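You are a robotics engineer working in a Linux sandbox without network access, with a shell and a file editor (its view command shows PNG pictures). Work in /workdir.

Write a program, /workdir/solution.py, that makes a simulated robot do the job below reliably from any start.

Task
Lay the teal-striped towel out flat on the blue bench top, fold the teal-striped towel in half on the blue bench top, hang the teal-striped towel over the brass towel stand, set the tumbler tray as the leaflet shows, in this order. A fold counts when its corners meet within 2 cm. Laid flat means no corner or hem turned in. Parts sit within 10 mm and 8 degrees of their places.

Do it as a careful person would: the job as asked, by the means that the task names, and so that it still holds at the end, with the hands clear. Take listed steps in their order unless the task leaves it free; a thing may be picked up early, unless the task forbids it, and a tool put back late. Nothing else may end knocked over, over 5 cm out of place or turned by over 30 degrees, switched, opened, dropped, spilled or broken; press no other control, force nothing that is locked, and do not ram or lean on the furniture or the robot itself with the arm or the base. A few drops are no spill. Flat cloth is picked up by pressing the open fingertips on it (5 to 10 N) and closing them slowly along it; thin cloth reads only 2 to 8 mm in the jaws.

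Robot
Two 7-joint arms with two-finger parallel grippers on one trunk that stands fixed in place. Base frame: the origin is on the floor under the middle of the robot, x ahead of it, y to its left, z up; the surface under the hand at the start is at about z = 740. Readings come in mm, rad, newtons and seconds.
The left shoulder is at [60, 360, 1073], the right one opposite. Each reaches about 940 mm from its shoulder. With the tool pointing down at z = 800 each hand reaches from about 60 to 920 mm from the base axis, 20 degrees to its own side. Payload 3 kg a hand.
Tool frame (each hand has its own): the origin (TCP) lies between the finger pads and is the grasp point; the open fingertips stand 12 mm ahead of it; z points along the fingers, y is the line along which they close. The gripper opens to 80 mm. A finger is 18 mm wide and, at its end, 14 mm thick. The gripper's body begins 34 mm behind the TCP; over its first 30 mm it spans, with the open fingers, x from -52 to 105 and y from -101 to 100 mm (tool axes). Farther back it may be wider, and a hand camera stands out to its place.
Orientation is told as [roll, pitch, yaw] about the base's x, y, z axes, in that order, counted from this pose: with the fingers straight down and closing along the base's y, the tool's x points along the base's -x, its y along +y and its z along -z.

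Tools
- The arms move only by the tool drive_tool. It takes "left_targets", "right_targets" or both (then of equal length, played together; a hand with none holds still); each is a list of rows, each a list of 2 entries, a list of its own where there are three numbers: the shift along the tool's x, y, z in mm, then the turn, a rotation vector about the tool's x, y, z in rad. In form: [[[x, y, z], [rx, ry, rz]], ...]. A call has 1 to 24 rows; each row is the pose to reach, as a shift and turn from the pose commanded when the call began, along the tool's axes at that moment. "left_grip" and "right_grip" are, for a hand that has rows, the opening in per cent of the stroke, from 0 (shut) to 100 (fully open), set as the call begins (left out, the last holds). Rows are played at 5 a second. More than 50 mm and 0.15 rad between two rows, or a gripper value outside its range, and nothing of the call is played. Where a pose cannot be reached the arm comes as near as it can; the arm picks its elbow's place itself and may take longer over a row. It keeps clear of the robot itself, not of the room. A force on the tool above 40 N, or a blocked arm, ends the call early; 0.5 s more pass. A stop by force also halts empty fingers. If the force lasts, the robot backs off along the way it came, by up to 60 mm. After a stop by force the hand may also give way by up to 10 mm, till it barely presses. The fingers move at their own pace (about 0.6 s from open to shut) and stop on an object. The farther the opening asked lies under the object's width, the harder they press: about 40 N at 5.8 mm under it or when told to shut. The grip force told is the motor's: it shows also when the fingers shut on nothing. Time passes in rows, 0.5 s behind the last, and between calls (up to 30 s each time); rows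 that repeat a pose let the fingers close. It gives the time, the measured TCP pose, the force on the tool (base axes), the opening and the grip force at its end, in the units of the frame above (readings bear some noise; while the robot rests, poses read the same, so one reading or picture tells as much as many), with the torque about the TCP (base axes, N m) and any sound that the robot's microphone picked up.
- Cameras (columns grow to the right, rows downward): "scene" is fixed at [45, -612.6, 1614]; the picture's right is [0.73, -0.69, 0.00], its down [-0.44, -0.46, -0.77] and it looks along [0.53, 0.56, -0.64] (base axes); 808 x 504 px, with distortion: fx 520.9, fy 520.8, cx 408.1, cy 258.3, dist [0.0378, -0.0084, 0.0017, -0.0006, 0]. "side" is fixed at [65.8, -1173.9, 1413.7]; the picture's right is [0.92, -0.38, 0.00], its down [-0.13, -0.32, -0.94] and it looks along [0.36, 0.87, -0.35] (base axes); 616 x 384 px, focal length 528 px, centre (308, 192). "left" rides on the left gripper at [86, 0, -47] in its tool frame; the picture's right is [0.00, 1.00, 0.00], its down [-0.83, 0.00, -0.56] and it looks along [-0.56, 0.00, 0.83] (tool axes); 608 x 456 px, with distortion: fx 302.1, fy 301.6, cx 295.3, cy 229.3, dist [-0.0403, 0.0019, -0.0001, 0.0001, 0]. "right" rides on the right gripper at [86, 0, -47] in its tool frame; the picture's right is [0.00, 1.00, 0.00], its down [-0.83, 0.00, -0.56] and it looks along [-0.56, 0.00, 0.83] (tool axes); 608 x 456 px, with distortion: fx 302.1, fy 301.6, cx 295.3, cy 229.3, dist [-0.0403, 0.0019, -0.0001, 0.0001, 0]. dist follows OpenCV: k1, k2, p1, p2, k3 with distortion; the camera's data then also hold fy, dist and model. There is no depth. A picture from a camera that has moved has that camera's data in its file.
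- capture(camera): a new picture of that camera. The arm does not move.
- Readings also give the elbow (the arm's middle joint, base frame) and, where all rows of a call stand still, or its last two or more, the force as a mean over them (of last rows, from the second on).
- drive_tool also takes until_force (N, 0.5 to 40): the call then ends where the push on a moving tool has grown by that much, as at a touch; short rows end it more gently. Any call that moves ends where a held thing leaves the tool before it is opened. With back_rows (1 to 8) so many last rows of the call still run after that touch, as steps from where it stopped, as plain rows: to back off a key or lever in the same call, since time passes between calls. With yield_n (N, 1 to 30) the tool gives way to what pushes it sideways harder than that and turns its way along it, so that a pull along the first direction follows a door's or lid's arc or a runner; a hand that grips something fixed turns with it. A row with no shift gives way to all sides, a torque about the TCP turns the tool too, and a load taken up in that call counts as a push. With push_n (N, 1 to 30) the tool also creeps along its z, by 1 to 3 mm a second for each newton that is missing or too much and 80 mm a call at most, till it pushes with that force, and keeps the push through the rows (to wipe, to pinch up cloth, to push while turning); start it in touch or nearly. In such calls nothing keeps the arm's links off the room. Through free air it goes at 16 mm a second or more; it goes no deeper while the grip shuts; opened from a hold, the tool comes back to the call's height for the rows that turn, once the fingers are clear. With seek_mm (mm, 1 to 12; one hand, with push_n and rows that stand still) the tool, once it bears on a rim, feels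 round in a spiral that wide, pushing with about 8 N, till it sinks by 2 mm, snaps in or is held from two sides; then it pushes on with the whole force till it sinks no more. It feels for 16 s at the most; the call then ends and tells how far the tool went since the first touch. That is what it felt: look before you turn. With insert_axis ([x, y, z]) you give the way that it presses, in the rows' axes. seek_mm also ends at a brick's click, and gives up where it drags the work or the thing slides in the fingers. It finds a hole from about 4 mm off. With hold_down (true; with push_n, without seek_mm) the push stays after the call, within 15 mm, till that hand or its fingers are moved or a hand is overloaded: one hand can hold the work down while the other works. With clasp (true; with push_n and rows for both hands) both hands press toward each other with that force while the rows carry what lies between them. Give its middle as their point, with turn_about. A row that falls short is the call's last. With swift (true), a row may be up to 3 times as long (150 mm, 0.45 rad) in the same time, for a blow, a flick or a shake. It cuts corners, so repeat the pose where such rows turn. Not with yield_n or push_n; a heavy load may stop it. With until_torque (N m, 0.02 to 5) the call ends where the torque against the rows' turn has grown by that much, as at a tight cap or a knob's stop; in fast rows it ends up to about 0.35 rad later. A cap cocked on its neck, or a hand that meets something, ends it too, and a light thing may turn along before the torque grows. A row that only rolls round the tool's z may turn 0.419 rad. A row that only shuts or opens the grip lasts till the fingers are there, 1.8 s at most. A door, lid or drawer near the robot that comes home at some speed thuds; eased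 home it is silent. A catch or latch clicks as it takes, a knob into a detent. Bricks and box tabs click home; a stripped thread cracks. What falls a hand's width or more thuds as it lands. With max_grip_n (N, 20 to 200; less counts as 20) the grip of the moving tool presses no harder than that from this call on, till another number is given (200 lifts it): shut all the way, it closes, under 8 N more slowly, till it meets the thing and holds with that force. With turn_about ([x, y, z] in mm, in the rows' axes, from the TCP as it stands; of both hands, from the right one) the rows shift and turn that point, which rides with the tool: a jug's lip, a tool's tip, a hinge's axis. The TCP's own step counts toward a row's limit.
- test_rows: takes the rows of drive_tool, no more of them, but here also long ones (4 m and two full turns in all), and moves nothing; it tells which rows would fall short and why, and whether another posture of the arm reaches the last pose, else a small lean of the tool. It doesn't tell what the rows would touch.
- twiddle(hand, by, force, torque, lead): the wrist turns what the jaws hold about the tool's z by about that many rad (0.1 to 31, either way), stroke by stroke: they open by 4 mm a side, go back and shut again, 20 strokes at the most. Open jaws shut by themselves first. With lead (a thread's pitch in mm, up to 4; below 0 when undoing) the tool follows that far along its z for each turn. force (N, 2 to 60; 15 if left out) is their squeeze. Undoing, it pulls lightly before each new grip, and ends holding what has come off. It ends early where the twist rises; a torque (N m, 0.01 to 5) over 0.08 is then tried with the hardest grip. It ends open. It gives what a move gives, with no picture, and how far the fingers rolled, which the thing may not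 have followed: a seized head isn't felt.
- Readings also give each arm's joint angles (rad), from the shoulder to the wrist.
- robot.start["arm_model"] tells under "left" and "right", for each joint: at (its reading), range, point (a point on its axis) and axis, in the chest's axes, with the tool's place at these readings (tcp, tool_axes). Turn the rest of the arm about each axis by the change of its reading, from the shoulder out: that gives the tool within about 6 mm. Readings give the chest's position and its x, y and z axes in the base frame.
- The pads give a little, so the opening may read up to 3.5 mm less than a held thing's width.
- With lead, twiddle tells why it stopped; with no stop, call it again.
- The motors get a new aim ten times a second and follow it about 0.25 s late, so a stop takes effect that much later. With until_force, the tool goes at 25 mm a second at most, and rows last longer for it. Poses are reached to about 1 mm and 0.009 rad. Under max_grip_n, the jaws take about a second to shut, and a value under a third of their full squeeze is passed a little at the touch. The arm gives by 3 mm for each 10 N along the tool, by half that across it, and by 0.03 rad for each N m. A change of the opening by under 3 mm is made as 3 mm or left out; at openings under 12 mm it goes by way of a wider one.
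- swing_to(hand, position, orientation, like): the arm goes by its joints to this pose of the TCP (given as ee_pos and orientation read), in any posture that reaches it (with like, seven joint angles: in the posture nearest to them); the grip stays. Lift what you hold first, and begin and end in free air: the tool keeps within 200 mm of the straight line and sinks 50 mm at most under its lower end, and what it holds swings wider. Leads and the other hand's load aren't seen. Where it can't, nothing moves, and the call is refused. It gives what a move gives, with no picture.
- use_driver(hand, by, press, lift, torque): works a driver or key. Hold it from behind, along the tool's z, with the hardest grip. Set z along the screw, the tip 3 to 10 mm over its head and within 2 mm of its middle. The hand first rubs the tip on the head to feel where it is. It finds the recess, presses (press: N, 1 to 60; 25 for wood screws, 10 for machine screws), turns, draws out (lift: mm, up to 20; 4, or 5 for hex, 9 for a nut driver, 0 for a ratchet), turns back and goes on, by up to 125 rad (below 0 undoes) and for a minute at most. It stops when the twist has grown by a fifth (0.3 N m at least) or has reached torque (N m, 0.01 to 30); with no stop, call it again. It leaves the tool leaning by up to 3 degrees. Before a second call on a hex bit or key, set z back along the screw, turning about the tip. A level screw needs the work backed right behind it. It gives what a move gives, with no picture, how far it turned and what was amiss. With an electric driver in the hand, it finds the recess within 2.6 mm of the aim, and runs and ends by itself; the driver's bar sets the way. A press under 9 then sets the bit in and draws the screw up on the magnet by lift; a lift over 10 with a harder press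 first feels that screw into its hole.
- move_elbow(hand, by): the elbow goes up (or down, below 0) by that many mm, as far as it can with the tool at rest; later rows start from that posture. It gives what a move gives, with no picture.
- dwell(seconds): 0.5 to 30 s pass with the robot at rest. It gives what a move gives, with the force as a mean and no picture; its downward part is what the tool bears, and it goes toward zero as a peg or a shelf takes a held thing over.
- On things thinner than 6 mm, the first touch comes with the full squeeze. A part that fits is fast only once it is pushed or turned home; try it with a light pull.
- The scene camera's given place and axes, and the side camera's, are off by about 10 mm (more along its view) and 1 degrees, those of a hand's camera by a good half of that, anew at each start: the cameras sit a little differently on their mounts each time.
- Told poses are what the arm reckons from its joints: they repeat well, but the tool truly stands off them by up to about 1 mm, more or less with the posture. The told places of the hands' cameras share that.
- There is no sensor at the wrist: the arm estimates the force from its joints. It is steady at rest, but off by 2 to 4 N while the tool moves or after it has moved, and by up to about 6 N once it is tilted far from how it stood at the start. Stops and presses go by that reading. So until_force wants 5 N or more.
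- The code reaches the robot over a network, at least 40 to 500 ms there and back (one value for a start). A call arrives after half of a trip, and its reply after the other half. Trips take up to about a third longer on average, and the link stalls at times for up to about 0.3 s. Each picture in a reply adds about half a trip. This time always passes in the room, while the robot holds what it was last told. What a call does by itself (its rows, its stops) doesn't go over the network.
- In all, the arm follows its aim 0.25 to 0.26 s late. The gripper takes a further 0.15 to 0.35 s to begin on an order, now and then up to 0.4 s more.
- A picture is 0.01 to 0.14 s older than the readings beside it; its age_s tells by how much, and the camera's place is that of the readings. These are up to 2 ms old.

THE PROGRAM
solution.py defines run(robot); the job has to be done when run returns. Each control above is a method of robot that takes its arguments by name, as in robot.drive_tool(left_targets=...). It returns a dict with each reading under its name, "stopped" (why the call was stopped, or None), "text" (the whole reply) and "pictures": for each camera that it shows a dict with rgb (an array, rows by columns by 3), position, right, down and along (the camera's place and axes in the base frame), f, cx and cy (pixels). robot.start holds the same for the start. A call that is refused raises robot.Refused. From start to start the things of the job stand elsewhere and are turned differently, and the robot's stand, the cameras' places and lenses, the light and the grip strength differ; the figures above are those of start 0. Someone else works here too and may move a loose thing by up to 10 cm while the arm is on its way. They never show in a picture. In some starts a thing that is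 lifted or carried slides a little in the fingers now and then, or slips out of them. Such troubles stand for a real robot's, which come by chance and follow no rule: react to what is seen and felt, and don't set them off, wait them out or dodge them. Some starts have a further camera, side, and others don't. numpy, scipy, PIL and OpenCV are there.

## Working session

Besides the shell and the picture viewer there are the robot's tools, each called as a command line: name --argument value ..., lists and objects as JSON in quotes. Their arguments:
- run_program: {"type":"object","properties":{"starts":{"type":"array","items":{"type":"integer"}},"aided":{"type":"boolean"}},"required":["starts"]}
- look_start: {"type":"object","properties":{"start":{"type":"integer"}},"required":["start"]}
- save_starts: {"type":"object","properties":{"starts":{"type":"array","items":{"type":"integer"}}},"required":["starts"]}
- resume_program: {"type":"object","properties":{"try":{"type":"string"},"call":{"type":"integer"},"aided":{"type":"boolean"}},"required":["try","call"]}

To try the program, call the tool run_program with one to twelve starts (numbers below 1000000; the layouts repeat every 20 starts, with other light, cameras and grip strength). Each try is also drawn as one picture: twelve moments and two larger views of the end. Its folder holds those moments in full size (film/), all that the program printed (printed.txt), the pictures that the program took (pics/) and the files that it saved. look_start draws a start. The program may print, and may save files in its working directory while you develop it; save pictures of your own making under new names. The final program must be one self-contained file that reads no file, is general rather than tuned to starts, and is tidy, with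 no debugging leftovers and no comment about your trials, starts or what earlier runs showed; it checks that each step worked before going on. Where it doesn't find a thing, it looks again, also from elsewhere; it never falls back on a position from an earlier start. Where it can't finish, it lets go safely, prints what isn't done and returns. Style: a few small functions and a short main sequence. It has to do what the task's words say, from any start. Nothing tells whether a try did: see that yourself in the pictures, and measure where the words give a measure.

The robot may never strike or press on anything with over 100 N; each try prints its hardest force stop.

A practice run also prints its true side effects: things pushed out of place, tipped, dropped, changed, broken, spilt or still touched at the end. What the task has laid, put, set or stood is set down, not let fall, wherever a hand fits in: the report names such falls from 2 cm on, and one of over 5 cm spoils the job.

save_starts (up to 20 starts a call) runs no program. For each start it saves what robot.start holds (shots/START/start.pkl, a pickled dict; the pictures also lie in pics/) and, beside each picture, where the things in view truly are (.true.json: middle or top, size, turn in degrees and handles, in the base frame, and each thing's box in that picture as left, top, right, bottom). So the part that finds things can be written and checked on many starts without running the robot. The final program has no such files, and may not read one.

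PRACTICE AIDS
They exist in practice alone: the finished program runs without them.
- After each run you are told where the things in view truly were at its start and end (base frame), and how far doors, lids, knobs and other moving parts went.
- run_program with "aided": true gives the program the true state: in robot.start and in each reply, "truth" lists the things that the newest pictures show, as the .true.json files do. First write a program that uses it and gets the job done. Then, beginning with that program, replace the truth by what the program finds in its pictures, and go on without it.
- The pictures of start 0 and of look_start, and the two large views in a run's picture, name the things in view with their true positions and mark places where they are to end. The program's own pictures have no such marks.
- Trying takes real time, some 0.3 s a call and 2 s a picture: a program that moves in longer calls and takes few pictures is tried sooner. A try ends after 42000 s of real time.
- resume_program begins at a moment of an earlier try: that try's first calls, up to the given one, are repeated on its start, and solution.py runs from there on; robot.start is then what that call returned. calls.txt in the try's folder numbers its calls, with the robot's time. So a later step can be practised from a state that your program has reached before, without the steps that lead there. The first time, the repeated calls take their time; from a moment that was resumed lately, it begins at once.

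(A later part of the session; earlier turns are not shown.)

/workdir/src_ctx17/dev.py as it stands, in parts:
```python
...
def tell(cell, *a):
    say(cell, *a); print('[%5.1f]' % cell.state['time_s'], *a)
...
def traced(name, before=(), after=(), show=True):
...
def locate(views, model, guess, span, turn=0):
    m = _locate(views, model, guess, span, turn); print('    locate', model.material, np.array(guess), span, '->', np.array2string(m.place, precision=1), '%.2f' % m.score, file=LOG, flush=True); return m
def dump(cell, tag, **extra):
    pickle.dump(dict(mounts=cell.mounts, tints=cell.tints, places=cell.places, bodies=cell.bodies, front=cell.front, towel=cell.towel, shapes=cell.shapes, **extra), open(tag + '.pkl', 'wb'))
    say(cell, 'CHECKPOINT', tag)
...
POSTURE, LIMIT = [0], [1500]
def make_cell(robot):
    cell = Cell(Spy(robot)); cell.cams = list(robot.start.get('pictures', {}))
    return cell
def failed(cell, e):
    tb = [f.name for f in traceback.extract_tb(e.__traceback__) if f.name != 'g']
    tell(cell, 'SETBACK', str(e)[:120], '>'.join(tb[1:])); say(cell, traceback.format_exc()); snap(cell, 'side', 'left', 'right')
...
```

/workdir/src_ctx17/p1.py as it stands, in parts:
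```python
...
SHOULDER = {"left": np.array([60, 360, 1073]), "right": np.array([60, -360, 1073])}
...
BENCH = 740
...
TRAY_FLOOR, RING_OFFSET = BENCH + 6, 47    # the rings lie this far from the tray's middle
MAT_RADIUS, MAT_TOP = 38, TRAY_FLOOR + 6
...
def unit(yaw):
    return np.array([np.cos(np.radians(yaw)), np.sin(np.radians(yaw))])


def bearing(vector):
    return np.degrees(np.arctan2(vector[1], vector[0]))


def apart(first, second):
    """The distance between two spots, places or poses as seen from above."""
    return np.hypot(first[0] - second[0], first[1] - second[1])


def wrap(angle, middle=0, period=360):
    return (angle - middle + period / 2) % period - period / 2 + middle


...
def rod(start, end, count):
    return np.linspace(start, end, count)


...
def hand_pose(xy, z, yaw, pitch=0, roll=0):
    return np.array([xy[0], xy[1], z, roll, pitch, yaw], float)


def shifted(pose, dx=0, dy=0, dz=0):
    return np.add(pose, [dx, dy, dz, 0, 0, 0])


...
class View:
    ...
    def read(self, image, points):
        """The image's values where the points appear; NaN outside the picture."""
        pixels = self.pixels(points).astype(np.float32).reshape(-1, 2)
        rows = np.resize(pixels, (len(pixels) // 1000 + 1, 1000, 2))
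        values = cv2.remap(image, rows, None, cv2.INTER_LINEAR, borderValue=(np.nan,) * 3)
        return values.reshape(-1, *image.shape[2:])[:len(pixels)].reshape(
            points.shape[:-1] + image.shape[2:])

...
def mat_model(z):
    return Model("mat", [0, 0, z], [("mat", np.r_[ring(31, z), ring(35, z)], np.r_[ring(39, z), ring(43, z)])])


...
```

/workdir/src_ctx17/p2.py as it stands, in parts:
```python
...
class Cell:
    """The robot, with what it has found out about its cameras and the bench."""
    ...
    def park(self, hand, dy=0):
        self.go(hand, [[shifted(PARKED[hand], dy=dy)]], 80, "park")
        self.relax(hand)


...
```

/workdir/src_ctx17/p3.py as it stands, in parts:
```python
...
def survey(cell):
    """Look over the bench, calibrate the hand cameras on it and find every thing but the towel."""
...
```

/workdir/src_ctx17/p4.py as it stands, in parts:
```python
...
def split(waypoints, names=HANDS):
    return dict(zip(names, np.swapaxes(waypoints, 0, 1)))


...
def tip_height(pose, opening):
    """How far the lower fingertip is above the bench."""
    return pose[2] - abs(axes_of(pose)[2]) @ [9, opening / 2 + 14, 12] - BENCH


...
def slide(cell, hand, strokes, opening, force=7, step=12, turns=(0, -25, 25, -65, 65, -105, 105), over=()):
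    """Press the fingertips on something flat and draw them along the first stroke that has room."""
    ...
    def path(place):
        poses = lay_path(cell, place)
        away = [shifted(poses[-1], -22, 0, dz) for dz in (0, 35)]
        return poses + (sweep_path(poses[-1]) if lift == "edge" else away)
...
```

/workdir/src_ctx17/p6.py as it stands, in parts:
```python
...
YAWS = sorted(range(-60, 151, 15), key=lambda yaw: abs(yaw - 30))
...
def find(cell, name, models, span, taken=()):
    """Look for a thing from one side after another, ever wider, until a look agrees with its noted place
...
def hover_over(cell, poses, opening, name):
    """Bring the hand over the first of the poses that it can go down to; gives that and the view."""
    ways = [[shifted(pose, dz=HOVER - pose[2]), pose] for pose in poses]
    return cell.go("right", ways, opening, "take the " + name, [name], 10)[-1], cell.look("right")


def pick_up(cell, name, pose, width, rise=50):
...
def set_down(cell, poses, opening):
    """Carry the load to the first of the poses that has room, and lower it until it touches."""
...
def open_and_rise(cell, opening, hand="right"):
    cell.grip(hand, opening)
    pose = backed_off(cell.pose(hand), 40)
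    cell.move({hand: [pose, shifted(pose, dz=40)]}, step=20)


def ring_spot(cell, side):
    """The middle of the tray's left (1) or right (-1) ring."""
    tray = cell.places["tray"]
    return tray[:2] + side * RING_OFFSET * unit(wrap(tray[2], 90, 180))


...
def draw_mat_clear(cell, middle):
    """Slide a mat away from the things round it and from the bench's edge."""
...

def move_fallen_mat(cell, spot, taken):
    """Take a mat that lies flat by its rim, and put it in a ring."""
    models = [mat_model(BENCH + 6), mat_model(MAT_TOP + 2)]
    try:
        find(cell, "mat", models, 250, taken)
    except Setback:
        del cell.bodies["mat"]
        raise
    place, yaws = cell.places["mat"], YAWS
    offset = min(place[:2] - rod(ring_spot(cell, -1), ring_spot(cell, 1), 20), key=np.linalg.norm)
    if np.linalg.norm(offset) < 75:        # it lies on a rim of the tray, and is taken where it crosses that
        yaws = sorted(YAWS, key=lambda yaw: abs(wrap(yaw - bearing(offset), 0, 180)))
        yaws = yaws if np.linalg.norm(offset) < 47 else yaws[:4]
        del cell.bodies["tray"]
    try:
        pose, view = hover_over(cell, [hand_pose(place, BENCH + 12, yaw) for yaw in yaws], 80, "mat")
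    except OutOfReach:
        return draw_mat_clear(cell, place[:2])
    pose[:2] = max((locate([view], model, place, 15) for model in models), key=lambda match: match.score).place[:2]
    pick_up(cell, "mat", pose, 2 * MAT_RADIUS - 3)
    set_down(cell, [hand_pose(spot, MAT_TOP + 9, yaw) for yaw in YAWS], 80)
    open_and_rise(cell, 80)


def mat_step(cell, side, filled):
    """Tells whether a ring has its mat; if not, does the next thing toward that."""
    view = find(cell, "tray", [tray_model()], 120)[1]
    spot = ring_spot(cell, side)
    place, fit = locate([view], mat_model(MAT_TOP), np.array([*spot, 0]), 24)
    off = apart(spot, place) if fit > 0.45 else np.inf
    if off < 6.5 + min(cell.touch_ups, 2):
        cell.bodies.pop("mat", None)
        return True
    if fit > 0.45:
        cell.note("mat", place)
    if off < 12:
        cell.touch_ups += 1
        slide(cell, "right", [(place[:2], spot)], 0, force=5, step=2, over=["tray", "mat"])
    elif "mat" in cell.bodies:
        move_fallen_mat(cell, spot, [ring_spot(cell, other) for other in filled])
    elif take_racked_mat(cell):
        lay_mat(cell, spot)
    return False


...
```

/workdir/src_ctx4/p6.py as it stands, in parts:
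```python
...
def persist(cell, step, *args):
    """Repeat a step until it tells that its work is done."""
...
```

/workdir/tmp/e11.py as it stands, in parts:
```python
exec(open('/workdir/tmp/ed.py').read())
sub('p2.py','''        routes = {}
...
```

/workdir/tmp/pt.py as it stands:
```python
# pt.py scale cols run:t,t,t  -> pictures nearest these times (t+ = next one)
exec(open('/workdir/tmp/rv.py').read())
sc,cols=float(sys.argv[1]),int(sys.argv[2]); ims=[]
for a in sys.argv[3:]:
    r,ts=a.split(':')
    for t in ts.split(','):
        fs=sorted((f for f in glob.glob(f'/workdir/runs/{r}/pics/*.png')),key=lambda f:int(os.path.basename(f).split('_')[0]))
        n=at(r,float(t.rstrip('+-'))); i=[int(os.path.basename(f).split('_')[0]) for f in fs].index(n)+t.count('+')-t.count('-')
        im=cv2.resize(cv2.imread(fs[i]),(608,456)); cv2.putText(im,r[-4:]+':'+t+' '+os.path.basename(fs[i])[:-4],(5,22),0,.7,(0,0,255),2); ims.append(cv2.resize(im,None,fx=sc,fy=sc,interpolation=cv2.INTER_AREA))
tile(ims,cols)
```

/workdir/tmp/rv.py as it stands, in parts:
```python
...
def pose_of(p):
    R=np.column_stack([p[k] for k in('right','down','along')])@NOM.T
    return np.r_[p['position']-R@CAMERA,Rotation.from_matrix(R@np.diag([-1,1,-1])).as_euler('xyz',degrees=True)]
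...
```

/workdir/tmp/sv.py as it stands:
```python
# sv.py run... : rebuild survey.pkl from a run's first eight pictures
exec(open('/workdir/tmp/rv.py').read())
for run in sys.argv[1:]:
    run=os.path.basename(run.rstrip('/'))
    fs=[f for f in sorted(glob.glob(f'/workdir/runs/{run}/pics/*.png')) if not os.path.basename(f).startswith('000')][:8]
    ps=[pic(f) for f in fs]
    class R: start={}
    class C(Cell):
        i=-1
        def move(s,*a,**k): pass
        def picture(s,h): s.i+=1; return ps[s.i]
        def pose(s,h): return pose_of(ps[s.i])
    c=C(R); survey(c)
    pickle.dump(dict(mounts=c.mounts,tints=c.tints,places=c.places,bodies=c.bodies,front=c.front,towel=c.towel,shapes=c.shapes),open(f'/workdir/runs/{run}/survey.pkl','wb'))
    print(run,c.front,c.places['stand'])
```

```bash
cd /workdir && python3 tmp/pt.py 0.55 4 149_start1609:1924.7,1931.6,1957.3,1959,1967.7,1985.7,1987.5,1996.9,2016,2017.8,2027.6,2052.4 && python3 - <<'E'
exec(open('/workdir/tmp/rv.py').read())
fs=sorted(glob.glob('/workdir/runs/149_start1609/pics/*t.png'),key=lambda f:int(os.path.basename(f).split('_')[0]))
for f in fs[-34:]: print(os.path.basename(f),pose_of(pic(f)).round())
E
```

```text
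1225_left.png [ 333.  191. 1117.    0.    2.   -0.]
1230_left.png [ 334.  190. 1117.    0.    2.   -0.]
1234_left.png [519. 314. 857.  -0.  -1. -90.]
1242_right.png [510.  64. 856.   0.  10.  86.]
1246_right.png [514.  63. 857.   0.  -0.  97.]
1266_left.png [ 334.  458. 1210.    0.    2.    0.]
1271_right.png [ 326. -382. 1076.    0.   -2.  105.]
1275_right.png [532. -84. 922.  -0.  -0. -27.]
1292_right.png [ 326. -383. 1076.    0.   -1.  105.]
1295_right.png [ 326. -383. 1076.    0.   -1.  105.]
1299_right.png [532. -83. 921.   0.   0. -27.]
1303_right.png [ 511. -122.  920.   -0.   -0.  -27.]
1318_right.png [ 237. -232. 1076.   -0.   -2.  -45.]
1321_right.png [ 245. -196. 1085.   -0.   -1.  -45.]
1336_right.png [ 234. -233. 1077.   -0.   -1.  -45.]
1339_right.png [ 259. -190. 1084.   -0.   -1.  -45.]
1355_right.png [ 235. -233. 1074.    0.   -1.  -45.]
1358_right.png [ 263. -182. 1085.   -0.   -1.  -45.]
1367_right.png [ 330. -250.  920.   -0.    0.   15.]
1374_right.png [ 277. -384. 1075.    0.   -1.   75.]
1377_right.png [ 308. -342. 1085.    0.   -1.   75.]
1386_right.png [ 333. -251.  920.   -0.   -0.   -0.]
1393_right.png [ 236. -230. 1076.   -0.   -1.  -45.]
1396_right.png [ 236. -249. 1085.    0.   -1.   -0.]
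1405_right.png [ 331. -249.  920.   -0.   -0.   15.]
1412_right.png [ 278. -385. 1075.   -0.   -1.   75.]
1415_right.png [ 265. -317. 1085.    1.   -1.   45.]
1424_right.png [ 330. -254.  919.   -0.   -0.    0.]
1432_right.png [ 326. -381. 1076.    0.   -1.  105.]
1435_right.png [ 359. -341. 1085.    0.   -1.  105.]
1444_right.png [ 334. -251.  920.   -0.   -0.  -15.]
1451_right.png [ 237. -232. 1075.   -0.   -1.  -45.]
1454_right.png [ 262. -183. 1085.   -0.   -1.  -45.]
1463_right.png [ 330. -249.  920.   -0.   -0.   15.]
```

View /workdir/tmp/s.png

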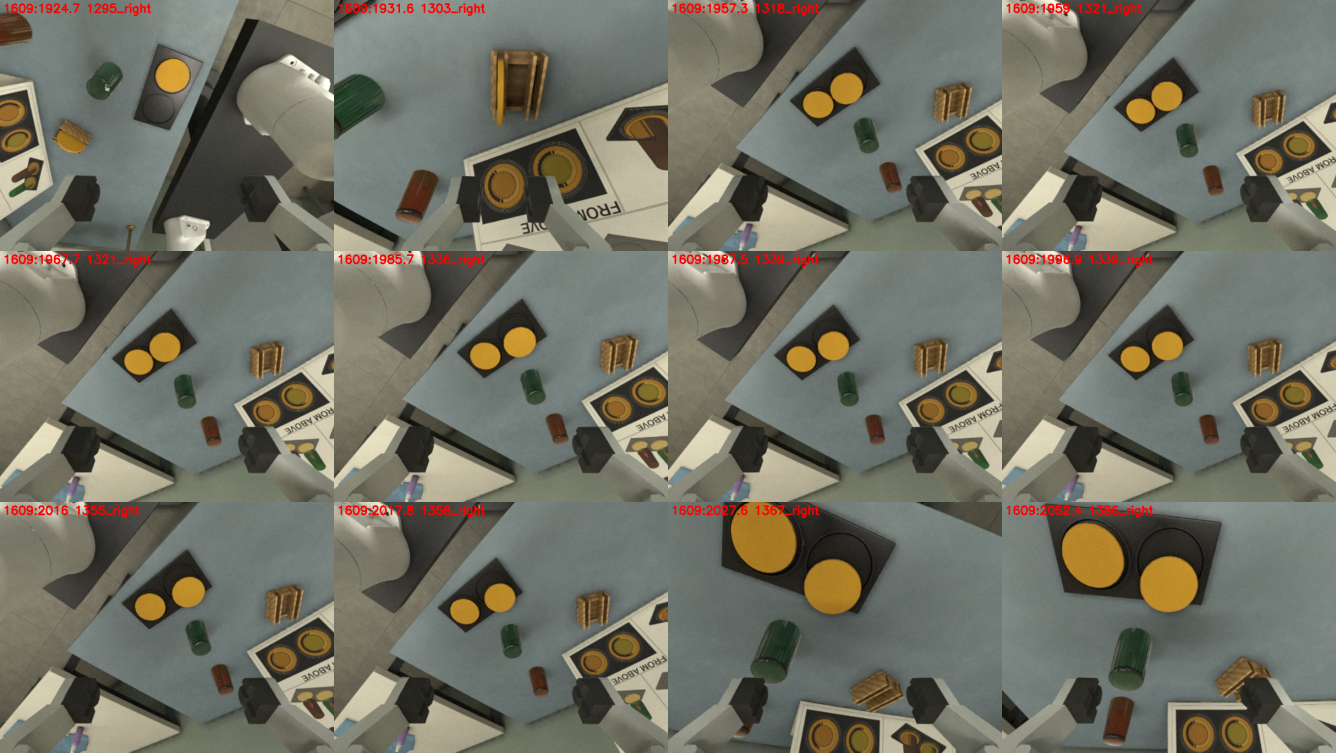

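```bash
cd /workdir && python3 tmp/sv.py runs/149_* >/dev/null; python3 tmp/chk.py '149_*'
```

```text
149_start1600 flat: short 9 blunt 7 folds 1 corner gaps [ 6. 11.] [ -5.  -1. -10.   5.]
149_start1601 flat: short 6 blunt 8 folds 1 corner gaps [ 4. 10.] [ -3.  -2. -10.  -2.]
149_start1602 flat: short 3 blunt 5 folds 1 corner gaps [ 5. 14.] [ -4.  -1. -13.  -4.]
149_start1603 flat: short 3 blunt 6 folds 1 corner gaps [3. 9.] [-3. -1. -8.  4.]
149_start1604 flat: short 7 blunt 8 folds 1 corner gaps [ 1. 10.] [ 1. -0. -9. -5.]
149_start1605 flat: short 10 blunt 6 folds 1 corner gaps [ 8. 11.] [ -7.  -4. -11.  -2.]
149_start1606 flat: short 5 blunt 6 folds 1 corner gaps [ 4. 11.] [ -4.  -2. -10.  -4.]
149_start1607 flat: short 3 blunt 6 folds 1 corner gaps [3. 8.] [-3.  1. -8. -2.]
149_start1608 flat: short 6 blunt 5 folds 2 corner gaps [2. 8.] [-1.  2. -8. -0.]
149_start1609 flat: short 2 blunt 8 folds 1 corner gaps [ 8. 11.] [ -8.  -4. -10.  -5.]
149_start1610 flat: short 10 blunt 6 folds 1 corner gaps [ 1. 10.] [-1.  0. -9. -4.]
149_start1611 flat: short 4 blunt 6 folds 1 corner gaps [5. 6.] [-3. -3. -5. -2.]
```

View /workdir/tmp/s.png

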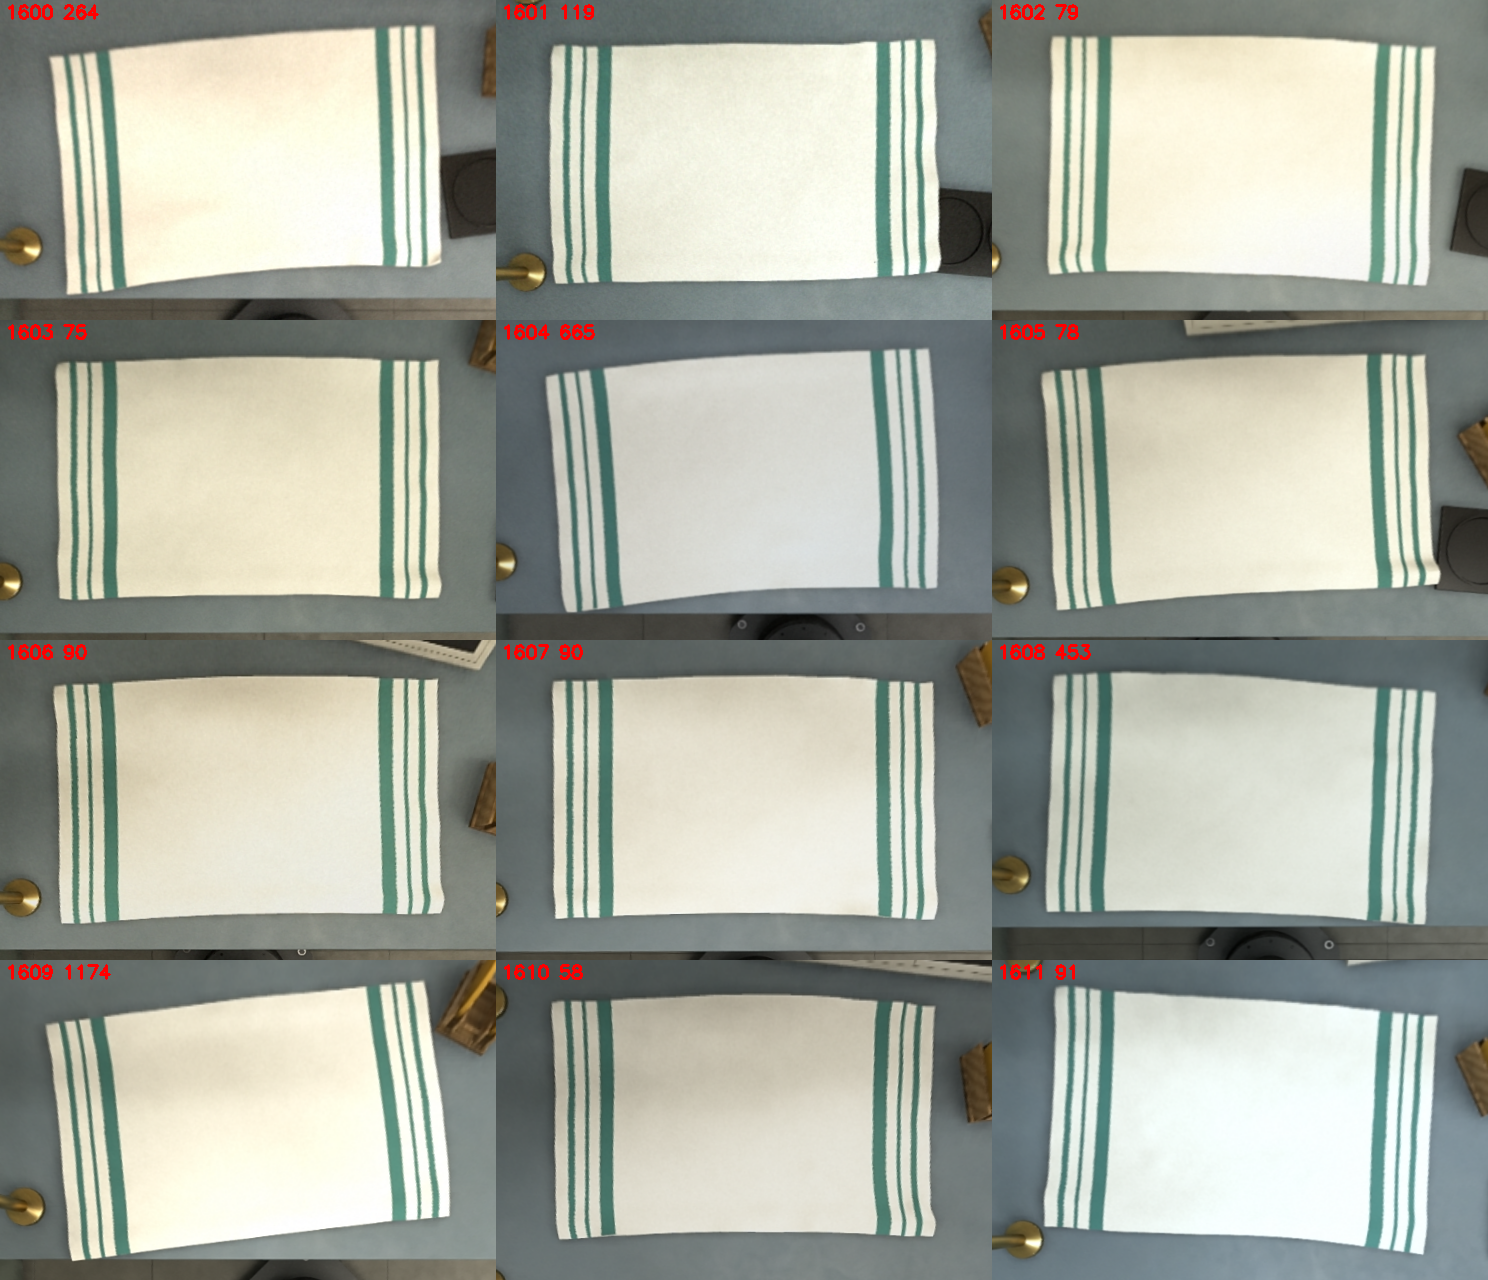

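View /workdir/tmp/s2.png

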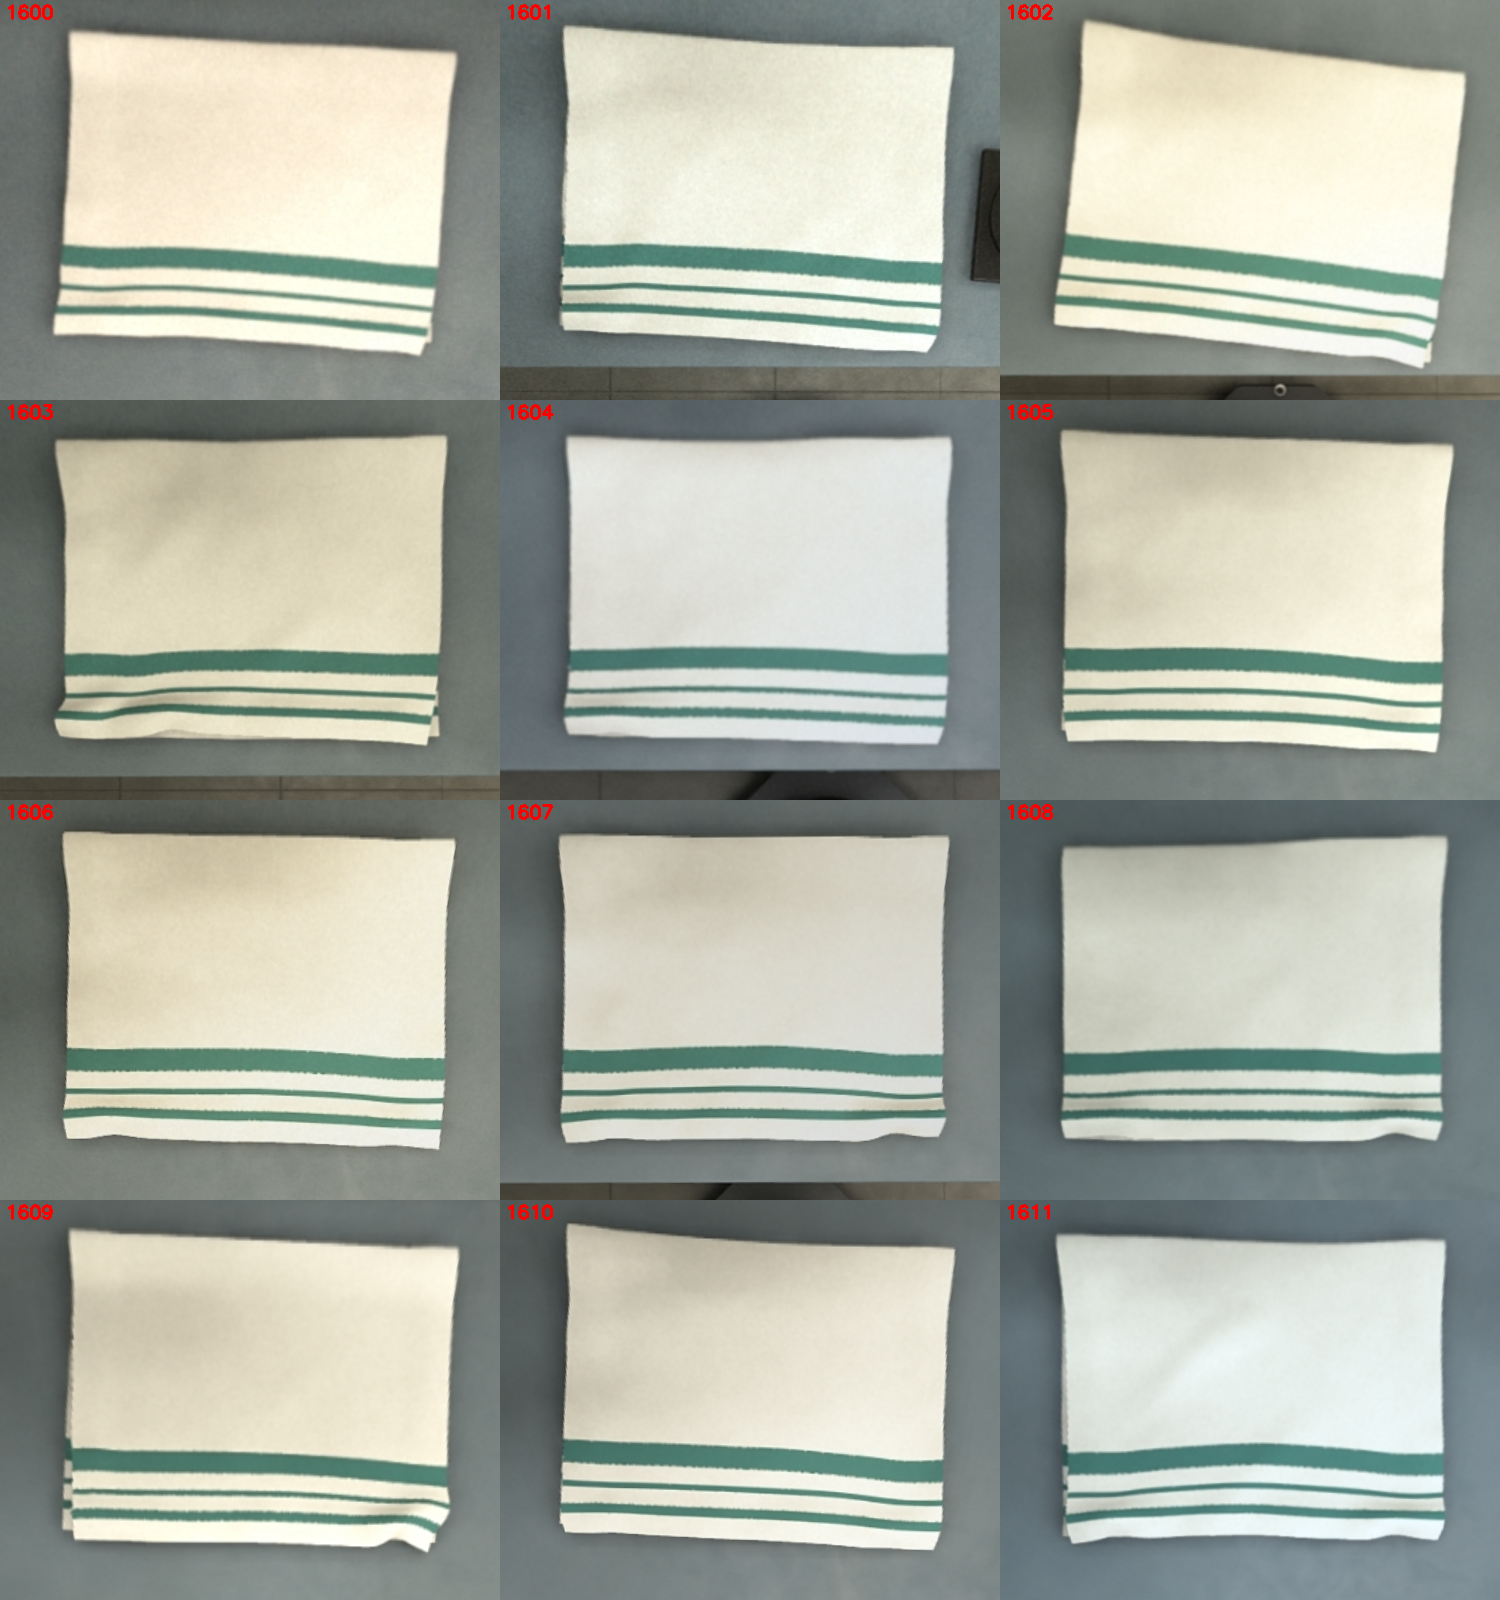

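```bash
cd /workdir && cat src/t_drop.py; grep -l "dropped" runs/1[34]*/printed.txt | xargs grep -l "mat" | head -40 | tr '\n' ' '; echo; for r in $(grep -l "mat_step\|drop" runs/14[3-5]*/printed.txt | head -24); do echo == $r; cut -c1-130 $r | head -8; done | head -150
```

```text
import os, re
N = int(re.findall(r'start(\d+)', os.getcwd())[-1]); WHICH = ('green', 'brown')[N % 2]
for n in 'survey pick_up set_down slide mat_step glass_step stand_up move_fallen_mat'.split(): traced(n)
_set_down = set_down; DROPPED = set()
def set_down(cell, poses, opening):
    if cell.load in ('mat', WHICH) and cell.load not in DROPPED:
        DROPPED.add(cell.load); rng = np.random.default_rng(int(cell.state['time_s'] * 100))
        p = cell.pose('right'); f = rng.uniform(0.1, 0.9); q = p + f * (poses[0] - p); q[2] = 925 if cell.load == 'mat' else 870
        if cell.load == WHICH:
            q[:2] = p[:2] + 0.4 * f * (poses[0] - p)[:2]; q[4] = rng.choice([-20, 45]); q[3] = rng.choice([-20, 0, 20])
        try: cell.move({'right': [shifted(p, dz=925 - p[2]), shifted(q, dz=925 - q[2]), q]})
        except Setback: pass
        cell.grip('right', 80); cell.move({'right': [shifted(cell.pose('right'), dz=60), hand_pose(poses[0], 930, 30, 15)]}); cell.grip('right', 0)
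        raise Setback('test drop at %s' % q)
    return _set_down(cell, poses, opening)
def run(robot):
    cell = make_cell(robot)
    try:
        survey(cell); dump(cell, 'survey')
        cell.bodies['heap'] = put(np.r_[ring(60, 790), ring(130, 760)], [cell.front + 180, cell.places['stand'][1] - 290, 0])
        cell.park('left')
        set_tray(cell); cell.park('right'); tell(cell, 'DONE')
    except Exception as e:
        failed(cell, e); tell(cell, 'FAILED')
```

```bash
cd /workdir && python3 - <<'E'
exec(open('/workdir/tmp/ed.py').read())
s=open('src/p6.py').read()
a=s.index('def move_fallen_mat'); b=s.index('def mat_step')
new='''def push_mat(cell, middle, spot):
    cell.touch_ups += 1
    slide(cell, "right", [(middle, spot)], 0, force=5, step=2, over=["tray", "mat"])


def rim_grip(xy, floor, yaw, pitch):
    pose = hand_pose(xy, floor, yaw, pitch)
    return shifted(pose, dz=floor - BENCH - tip_height(pose, 80))


def move_fallen_mat(cell, spot, taken):
    """Get a mat that lies flat into a ring: slide it if it laps into that, else take it by its rim."""
    models = [mat_model(BENCH + 6), mat_model(MAT_TOP + 2)]
    try:
        find(cell, "mat", models, 250, taken)
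    except Setback:
        del cell.bodies["mat"]
        raise
    place, yaws = cell.places["mat"], YAWS
    if apart(place, spot) < 60 and cell.touch_ups < 4:
        return push_mat(cell, place[:2], spot)
    offset = min(place[:2] - rod(ring_spot(cell, -1), ring_spot(cell, 1), 20), key=np.linalg.norm)
    if np.linalg.norm(offset) < 75:        # it lies on a rim of the tray, and is taken where it crosses that
        yaws = sorted(YAWS, key=lambda yaw: abs(wrap(yaw - bearing(offset), 0, 180)))
        yaws = yaws if np.linalg.norm(offset) < 47 else yaws[:4]
        del cell.bodies["tray"]
    pitch = np.interp(min(apart(xy, SHOULDER["right"]) for xy in (place, spot)), [240, 340], [25, 0])
    try:
        pose, view = hover_over(cell, [rim_grip(place, BENCH, yaw, pitch) for yaw in yaws], 80, "mat")
        pose[:2] = max((locate([view], model, place, 15) for model in models), key=lambda match: match.score).place[:2]
        pick_up(cell, "mat", pose, 2 * MAT_RADIUS - 3)
    except OutOfReach:
        return draw_mat_clear(cell, place[:2])
    set_down(cell, [rim_grip(spot, TRAY_FLOOR + 3, yaw, pitch) for yaw in YAWS], 80)
    return open_and_rise(cell, 80)


'''
s=s[:a]+new+s[b:]
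s=s.replace('''        cell.touch_ups += 1
        slide(cell, "right", [(place[:2], spot)], 0, force=5, step=2, over=["tray", "mat"])
    elif''','''        push_mat(cell, place[:2], spot)
    elif''')
open('src/p6.py','w').write(s)
E
cat > src/t_mat.py <<'E'
import os, re
N = int(re.findall(r'start(\d+)', os.getcwd())[-1]); rng = np.random.default_rng(N)
for n in 'pick_up set_down slide'.split(): traced(n)
TRUTH = [[]]
def picture(self, hand):
    r = self.robot.capture(camera=hand); TRUTH[0] = r.get('truth') or []
    return r['pictures'][hand]
Cell.picture = picture
def told(name):
    f = globals()[name]
    def g(cell, *a, **k):
        tell(cell, name, 'mat', cell.places.get('mat'), 'tray', cell.places['tray']); return f(cell, *a, **k)
    globals()[name] = g
for n in ('push_mat', 'draw_mat_clear', 'open_and_rise'): told(n)
_lay_mat = lay_mat
def lay_mat(cell, spot):
    for _ in range(30):
        d = rng.uniform(25, 80) * unit(rng.uniform(0, 360)); q = spot + d
        if q[0] < cell.front + 55 or (len(DONE) and apart(q, ring_spot(cell, -1)) < 55): continue
        try:
            tell(cell, '--- lay off by', d, 'ring', spot); _lay_mat(cell, q); break
        except OutOfReach: pass
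DONE = []
def run(robot):
    cell = make_cell(robot); LIMIT[0] = 520
    try:
        survey(cell); dump(cell, 'survey')
        cell.park('left')
        for side, filled in ((-1, []), (1, [-1])):
            cell.touch_ups = 0
            persist(cell, mat_step, side, filled, tries=10, setbacks=4); DONE.append(side); tell(cell, 'MAT SET', cell.places['tray'])
    except Exception as e:
        failed(cell, e); tell(cell, 'FAILED')
E
./make.sh src/dev.py src/t_mat.py
```

```text
1957 solution.py
```

run_program --starts '[1609,1605,1606,1608,1610,1611,1602,1603,1607,1569]' --aided true

```text
start 1609: the program ran to its end; ended at 222 s after 154 calls; force stops 6, the hardest at 62 N; side effects: none; picture: runs/150_start1609/film.png
truly, at the start (base frame, mm): 
truly, at the end (base frame, mm): 
[ 33.2] --- lay off by [ 24. -36.] ring [ 295. -341.]
[ 53.7] push_mat mat [ 318. -378.   13.] tray [ 300. -296.   84.]
[ 78.7] push_mat mat [ 306. -359.   36.] tray [ 301. -296.   84.]
[ 96.0] push_mat mat [ 302. -349.    0.] tray [ 300. -295.   84.]
[115.0] MAT SET [ 301. -295.   83.]
[131.9] --- lay off by [-16.  46.] ring [ 305. -249.]
[155.8] push_mat mat [ 287. -203.   29.] tray [ 301. -295.   83.]
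[171.8] SETBACK stopped in row 5 (right hand): the force on the tool passed its limit at 44 N (the readings are from after the stop); th mat_step>move_fallen_mat>push_mat>slide>press>move
[175.2] open_and_rise mat [ 287. -203.   29.] tray [ 301. -295.   83.]
[183.8] push_mat mat [ 295. -217.    1.] tray [ 300. -294.   84.]
[204.8] push_mat mat [ 303. -235.   33.] tray [ 300. -295.   84.]
[221.7] MAT SET [ 300. -294.   84.]

start 1605: the program ran to its end; ended at 338 s after 209 calls; force stops 6, the hardest at 57 N; side effects: none; picture: runs/150_start1605/film.png
truly, at the start (base frame, mm): 
truly, at the end (base frame, mm): 
[ 40.7] --- lay off by [ 13. -70.] ring [ 314. -424.]
[ 74.5] draw_mat_clear mat [ 325. -493.   30.] tray [ 318. -378.   85.]
[103.0] push_mat mat [ 316. -475.   25.] tray [ 318. -378.   85.]
[131.4] push_mat mat [ 316. -461.   44.] tray [ 318. -379.   85.]
[158.1] push_mat mat [ 313. -457.    0.] tray [ 319. -378.   85.]
[183.0] push_mat mat [ 311. -450.    0.] tray [ 319. -379.   85.]
[232.3] open_and_rise mat [ 315. -426.   30.] tray [ 319. -379.   85.]
[239.6] MAT SET [ 319. -378.   85.]
[259.6] --- lay off by [  8. -27.] ring [ 323. -331.]
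[280.6] push_mat mat [ 331. -354.   51.] tray [ 319. -377.   84.]
[288.1] SETBACK there is no room to slide it mat_step>move_fallen_mat>push_mat>slide>go>choose
[298.6] push_mat mat [ 332. -358.   46.] tray [ 319. -378.   85.]
[303.4] SETBACK there is no room to slide it mat_step>move_fallen_mat>push_mat>slide>go>choose
[315.3] push_mat mat [ 330. -352.   51.] tray [ 318. -377.   85.]
[336.8] MAT SET [ 318. -377.   85.]

start 1606: the program ran to its end; ended at 148 s after 105 calls; force stops 0; side effects: none; picture: runs/150_start1606/film.png
truly, at the start (base frame, mm): 
truly, at the end (base frame, mm): 
[ 36.9] --- lay off by [-21. -25.] ring [ 314. -632.]
[ 62.9] push_mat mat [ 294. -660.    3.] tray [ 332. -589.   69.]
[ 79.2] MAT SET [ 331. -588.   69.]
[ 96.7] --- lay off by [-39.  -8.] ring [ 349. -544.]
[116.9] push_mat mat [ 310. -553.  109.] tray [ 331. -588.   69.]
[134.3] push_mat mat [ 337. -545.    0.] tray [ 331. -588.   69.]
[147.6] MAT SET [ 331. -588.   69.]

start 1608: the program ran to its end; ended at 220 s after 155 calls; force stops 8, the hardest at 46 N; side effects: none; picture: runs/150_start1608/film.png
truly, at the start (base frame, mm): 
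truly, at the end (base frame, mm): 
[ 34.3] --- lay off by [-35.  31.] ring [ 320. -485.]
[ 58.1] push_mat mat [ 285. -455.   13.] tray [ 332. -440.   73.]
[ 68.0] SETBACK stopped in row 2 (right hand): the force on the tool passed its limit at 41 N (the readings are from after the stop); th mat_step>move_fallen_mat>push_mat>slide>touch_down>press>move
[ 70.2] open_and_rise mat [ 285. -455.   13.] tray [ 332. -440.   73.]
[ 79.7] push_mat mat [ 284. -451.    3.] tray [ 332. -440.   73.]
[106.6] push_mat mat [ 300. -471.   45.] tray [ 333. -440.   74.]
[126.9] push_mat mat [ 302. -474.    4.] tray [ 332. -440.   74.]
[145.9] push_mat mat [ 312. -479.    0.] tray [ 333. -441.   74.]
[163.0] MAT SET [ 333. -440.   74.]
[180.1] --- lay off by [ 5. 39.] ring [ 346. -395.]
[201.9] push_mat mat [ 352. -356.   31.] tray [ 333. -440.   74.]
[219.8] MAT SET [ 333. -438.   74.]

start 1610: the program ran to its end; ended at 160 s after 119 calls; force stops 0; side effects: none; picture: runs/150_start1610/film.png
truly, at the start (base frame, mm): 
truly, at the end (base frame, mm): 
[ 32.4] --- lay off by [-30. -23.] ring [ 318. -614.]
[ 51.4] push_mat mat [ 289. -637.   -4.] tray [ 308. -570.  105.]
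[ 66.9] MAT SET [ 307. -568.  106.]
[ 83.6] --- lay off by [-10. -28.] ring [ 294. -524.]
[101.8] push_mat mat [ 285. -550.   33.] tray [ 307. -569.  105.]
[121.9] push_mat mat [ 286. -548.   54.] tray [ 307. -569.  105.]
[142.4] push_mat mat [ 289. -538.   32.] tray [ 308. -572.  106.]
[159.6] MAT SET [ 308. -569.  106.]

start 1611: the program ran to its end; ended at 315 s after 201 calls; force stops 1, the hardest at 40 N; side effects: none; picture: runs/150_start1611/film.png
truly, at the start (base frame, mm): 
truly, at the end (base frame, mm): 
[ 34.3] --- lay off by [ 12. -26.] ring [ 302. -277.]
[ 58.4] push_mat mat [ 313. -304.   15.] tray [ 305. -231.   88.]
[ 76.6] push_mat mat [ 309. -287.    0.] tray [ 305. -231.   88.]
[ 94.0] MAT SET [ 305. -231.   88.]
[113.9] --- lay off by [62. 45.] ring [ 307. -185.]
[137.6] draw_mat_clear mat [ 369. -141.   10.] tray [ 304. -231.   87.]
[167.6] draw_mat_clear mat [ 370. -139.   35.] tray [ 306. -231.   89.]
[196.9] draw_mat_clear mat [ 370. -137.   16.] tray [ 305. -231.   88.]
[233.2] draw_mat_clear mat [ 374. -112.   -0.] tray [ 305. -231.   88.]
[260.7] draw_mat_clear mat [ 374. -112.   -1.] tray [ 305. -230.   88.]
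[307.4] open_and_rise mat [ 307. -184.   30.] tray [ 305. -231.   88.]
[314.6] MAT SET [ 305. -231.   88.]

start 1602: the program ran to its end; ended at 155 s after 106 calls; force stops 0; side effects: none; picture: runs/150_start1602/film.png
truly, at the start (base frame, mm): 
truly, at the end (base frame, mm): 
[ 38.6] --- lay off by [49. 62.] ring [ 415. -382.]
[ 81.9] open_and_rise mat [ 416. -382.   30.] tray [ 424. -336.   79.]
[ 87.6] MAT SET [ 424. -336.   79.]
[107.8] --- lay off by [52. 46.] ring [ 432. -289.]
[148.9] open_and_rise mat [ 432. -288.   30.] tray [ 423. -334.   80.]
[154.6] MAT SET [ 423. -335.   80.]

start 1603: the program ran to its end; ended at 128 s after 95 calls; force stops 0; side effects: none; picture: runs/150_start1603/film.png
truly, at the start (base frame, mm): teal-striped towel middle [614.0, 87.0, 760.0], its own corners [[484.0, 23.0, 743.0], [598.0, 62.0, 743.0], [721.0, 75.0, 762.0], [536.0, 245.0, 744.0]], 33% lying open; blue bench top top [815.0, 20.0, 740.0], turned -90.0 degrees; tumbler tray middle [548.0, -314.0, 744.0], turned 85.0 degrees; round mat middle [838.0, -199.0, 784.0], turned -18.0 degrees; tooth glass middle [678.0, -288.0, 783.0], turned -87.0 degrees; round mat middle [824.0, -241.0, 784.0], turned -18.0 degrees; tooth glass middle [719.0, -385.0, 783.0], turned -122.0 degrees
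truly, at the end (base frame, mm): teal-striped towel middle [614.0, 87.0, 760.0], its own corners [[484.0, 23.0, 743.0], [598.0, 62.0, 743.0], [721.0, 75.0, 762.0], [536.0, 245.0, 744.0]], 33% lying open; blue bench top top [815.0, 20.0, 740.0], turned -90.0 degrees; tumbler tray middle [548.0, -315.0, 744.0], turned 85.0 degrees; round mat middle [549.0, -360.0, 751.0], turned 117.0 degrees; tooth glass middle [678.0, -288.0, 783.0], turned -87.0 degrees; round mat middle [555.0, -260.0, 751.0], turned -58.0 degrees; tooth glass middle [719.0, -385.0, 783.0], turned -122.0 degrees; coaster rack middle [833.0, -220.0, 757.0], turned -107.0 degrees
[ 32.4] --- lay off by [25. 17.] ring [ 543. -360.]
[ 50.6] push_mat mat [ 565. -345.   15.] tray [ 548. -313.   85.]
[ 65.1] MAT SET [ 547. -313.   85.]
[ 82.5] --- lay off by [70. -7.] ring [ 552. -266.]
[ 88.4] --- lay off by [23. 52.] ring [ 552. -266.]
[106.3] push_mat mat [ 572. -217.   47.] tray [ 547. -312.   85.]
[127.6] MAT SET [ 547. -313.   85.]

start 1607: the program ran to its end; ended at 409 s after 283 calls; force stops 6, the hardest at 40 N; side effects: none; picture: runs/150_start1607/film.png
truly, at the start (base frame, mm): 
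truly, at the end (base frame, mm): 
[ 33.8] --- lay off by [-41.  35.] ring [ 398. -430.]
[ 54.8] push_mat mat [ 360. -395.  274.] tray [ 390. -383.   99.]
[ 68.5] SETBACK stopped in row 3 (right hand): the force on the tool passed its limit at 40 N (the readings are from after the stop); th mat_step>move_fallen_mat>push_mat>slide>press>move
[ 72.2] open_and_rise mat [ 360. -395.  274.] tray [ 390. -383.   99.]
[ 81.2] push_mat mat [ 367. -404.   48.] tray [ 391. -384.   99.]
[ 92.8] SETBACK stopped in row 3 (right hand): the force on the tool passed its limit at 40 N (the readings are from after the stop); th mat_step>move_fallen_mat>push_mat>slide>press>move
[ 96.6] open_and_rise mat [ 367. -404.   48.] tray [ 391. -384.   99.]
[107.5] push_mat mat [ 367. -400.   13.] tray [ 390. -384.   99.]
[131.3] push_mat mat [ 381. -415.   48.] tray [ 390. -383.   99.]
[148.5] push_mat mat [ 388. -426.    0.] tray [ 390. -383.   99.]
[164.4] MAT SET [ 390. -383.   99.]
[181.4] --- lay off by [-22. -32.] ring [ 383. -336.]
[203.9] push_mat mat [ 357. -363.   43.] tray [ 390. -384.  100.]
[229.3] push_mat mat [ 358. -363.    2.] tray [ 390. -384.  100.]
[254.6] push_mat mat [ 358. -362.   -0.] tray [ 390. -384.   99.]
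[280.3] push_mat mat [ 358. -362.   22.] tray [ 390. -384.   99.]
[319.3] SETBACK the fingers missed the mat mat_step>move_fallen_mat>pick_up
[323.1] open_and_rise mat [ 359. -361.    2.] tray [ 390. -384.  100.]
[345.6] SETBACK the fingers missed the mat mat_step>move_fallen_mat>pick_up
[349.5] open_and_rise mat [ 358. -362.   29.] tray [ 390. -384.  100.]
[373.8] SETBACK the fingers missed the mat mat_step>move_fallen_mat>pick_up
[377.7] open_and_rise mat [ 356. -358.   45.] tray [ 390. -384.   99.]
[401.3] SETBACK the fingers missed the mat mat_step>move_fallen_mat>pick_up
[405.0] open_and_rise mat [ 356. -359.   49.] tray [ 390. -384.   99.]
[408.2] SETBACK the fingers missed the mat persist
[408.2] FAILED

start 1569: the program ran to its end; ended at 155 s after 116 calls; force stops 13, the hardest at 84 N; side effects: set coaster0 is still touched; picture: runs/150_start1569/film.png
truly, at the start (base frame, mm): 
truly, at the end (base frame, mm): 
[ 33.4] --- lay off by [ 9. 38.] ring [ 297. -342.]
[ 53.1] push_mat mat [ 310. -306.   13.] tray [ 303. -295.   83.]
[ 64.0] SETBACK stopped in row 1 (right hand): the force on the tool passed its limit at 72 N (the readings are from after the stop); th mat_step>move_fallen_mat>push_mat>slide>touch_down>press>move
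[ 67.4] open_and_rise mat [ 310. -306.   13.] tray [ 303. -295.   83.]
[ 78.8] push_mat mat [ 309. -304.   44.] tray [ 303. -294.   83.]
[ 92.4] SETBACK stopped in row 3 (right hand): the force on the tool passed its limit at 40 N (the readings are from after the stop); th mat_step>move_fallen_mat>push_mat>slide>press>move
[ 95.9] open_and_rise mat [ 309. -304.   44.] tray [ 303. -294.   83.]
[108.6] push_mat mat [ 306. -311.    1.] tray [ 302. -295.   84.]
[119.6] SETBACK stopped in row 1 (right hand): the force on the tool passed its limit at 48 N (the readings are from after the stop); th mat_step>move_fallen_mat>push_mat>slide>touch_down>press>move
[123.0] open_and_rise mat [ 306. -311.    1.] tray [ 302. -295.   84.]
[133.2] push_mat mat [ 309. -316.   47.] tray [ 304. -294.   84.]
[146.8] SETBACK stopped in row 10 (right hand): the force on the tool passed its limit at 43 N (the readings are from after the stop); t mat_step>move_fallen_mat>push_mat>slide>press>move
[151.5] open_and_rise mat [ 309. -316.   47.] tray [ 304. -294.   84.]
[152.9] SETBACK stopped in row 10 (right hand): the force on the tool passed its limit at 43 N (the readings are from after the stop); t persist
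[152.9] FAILED
```

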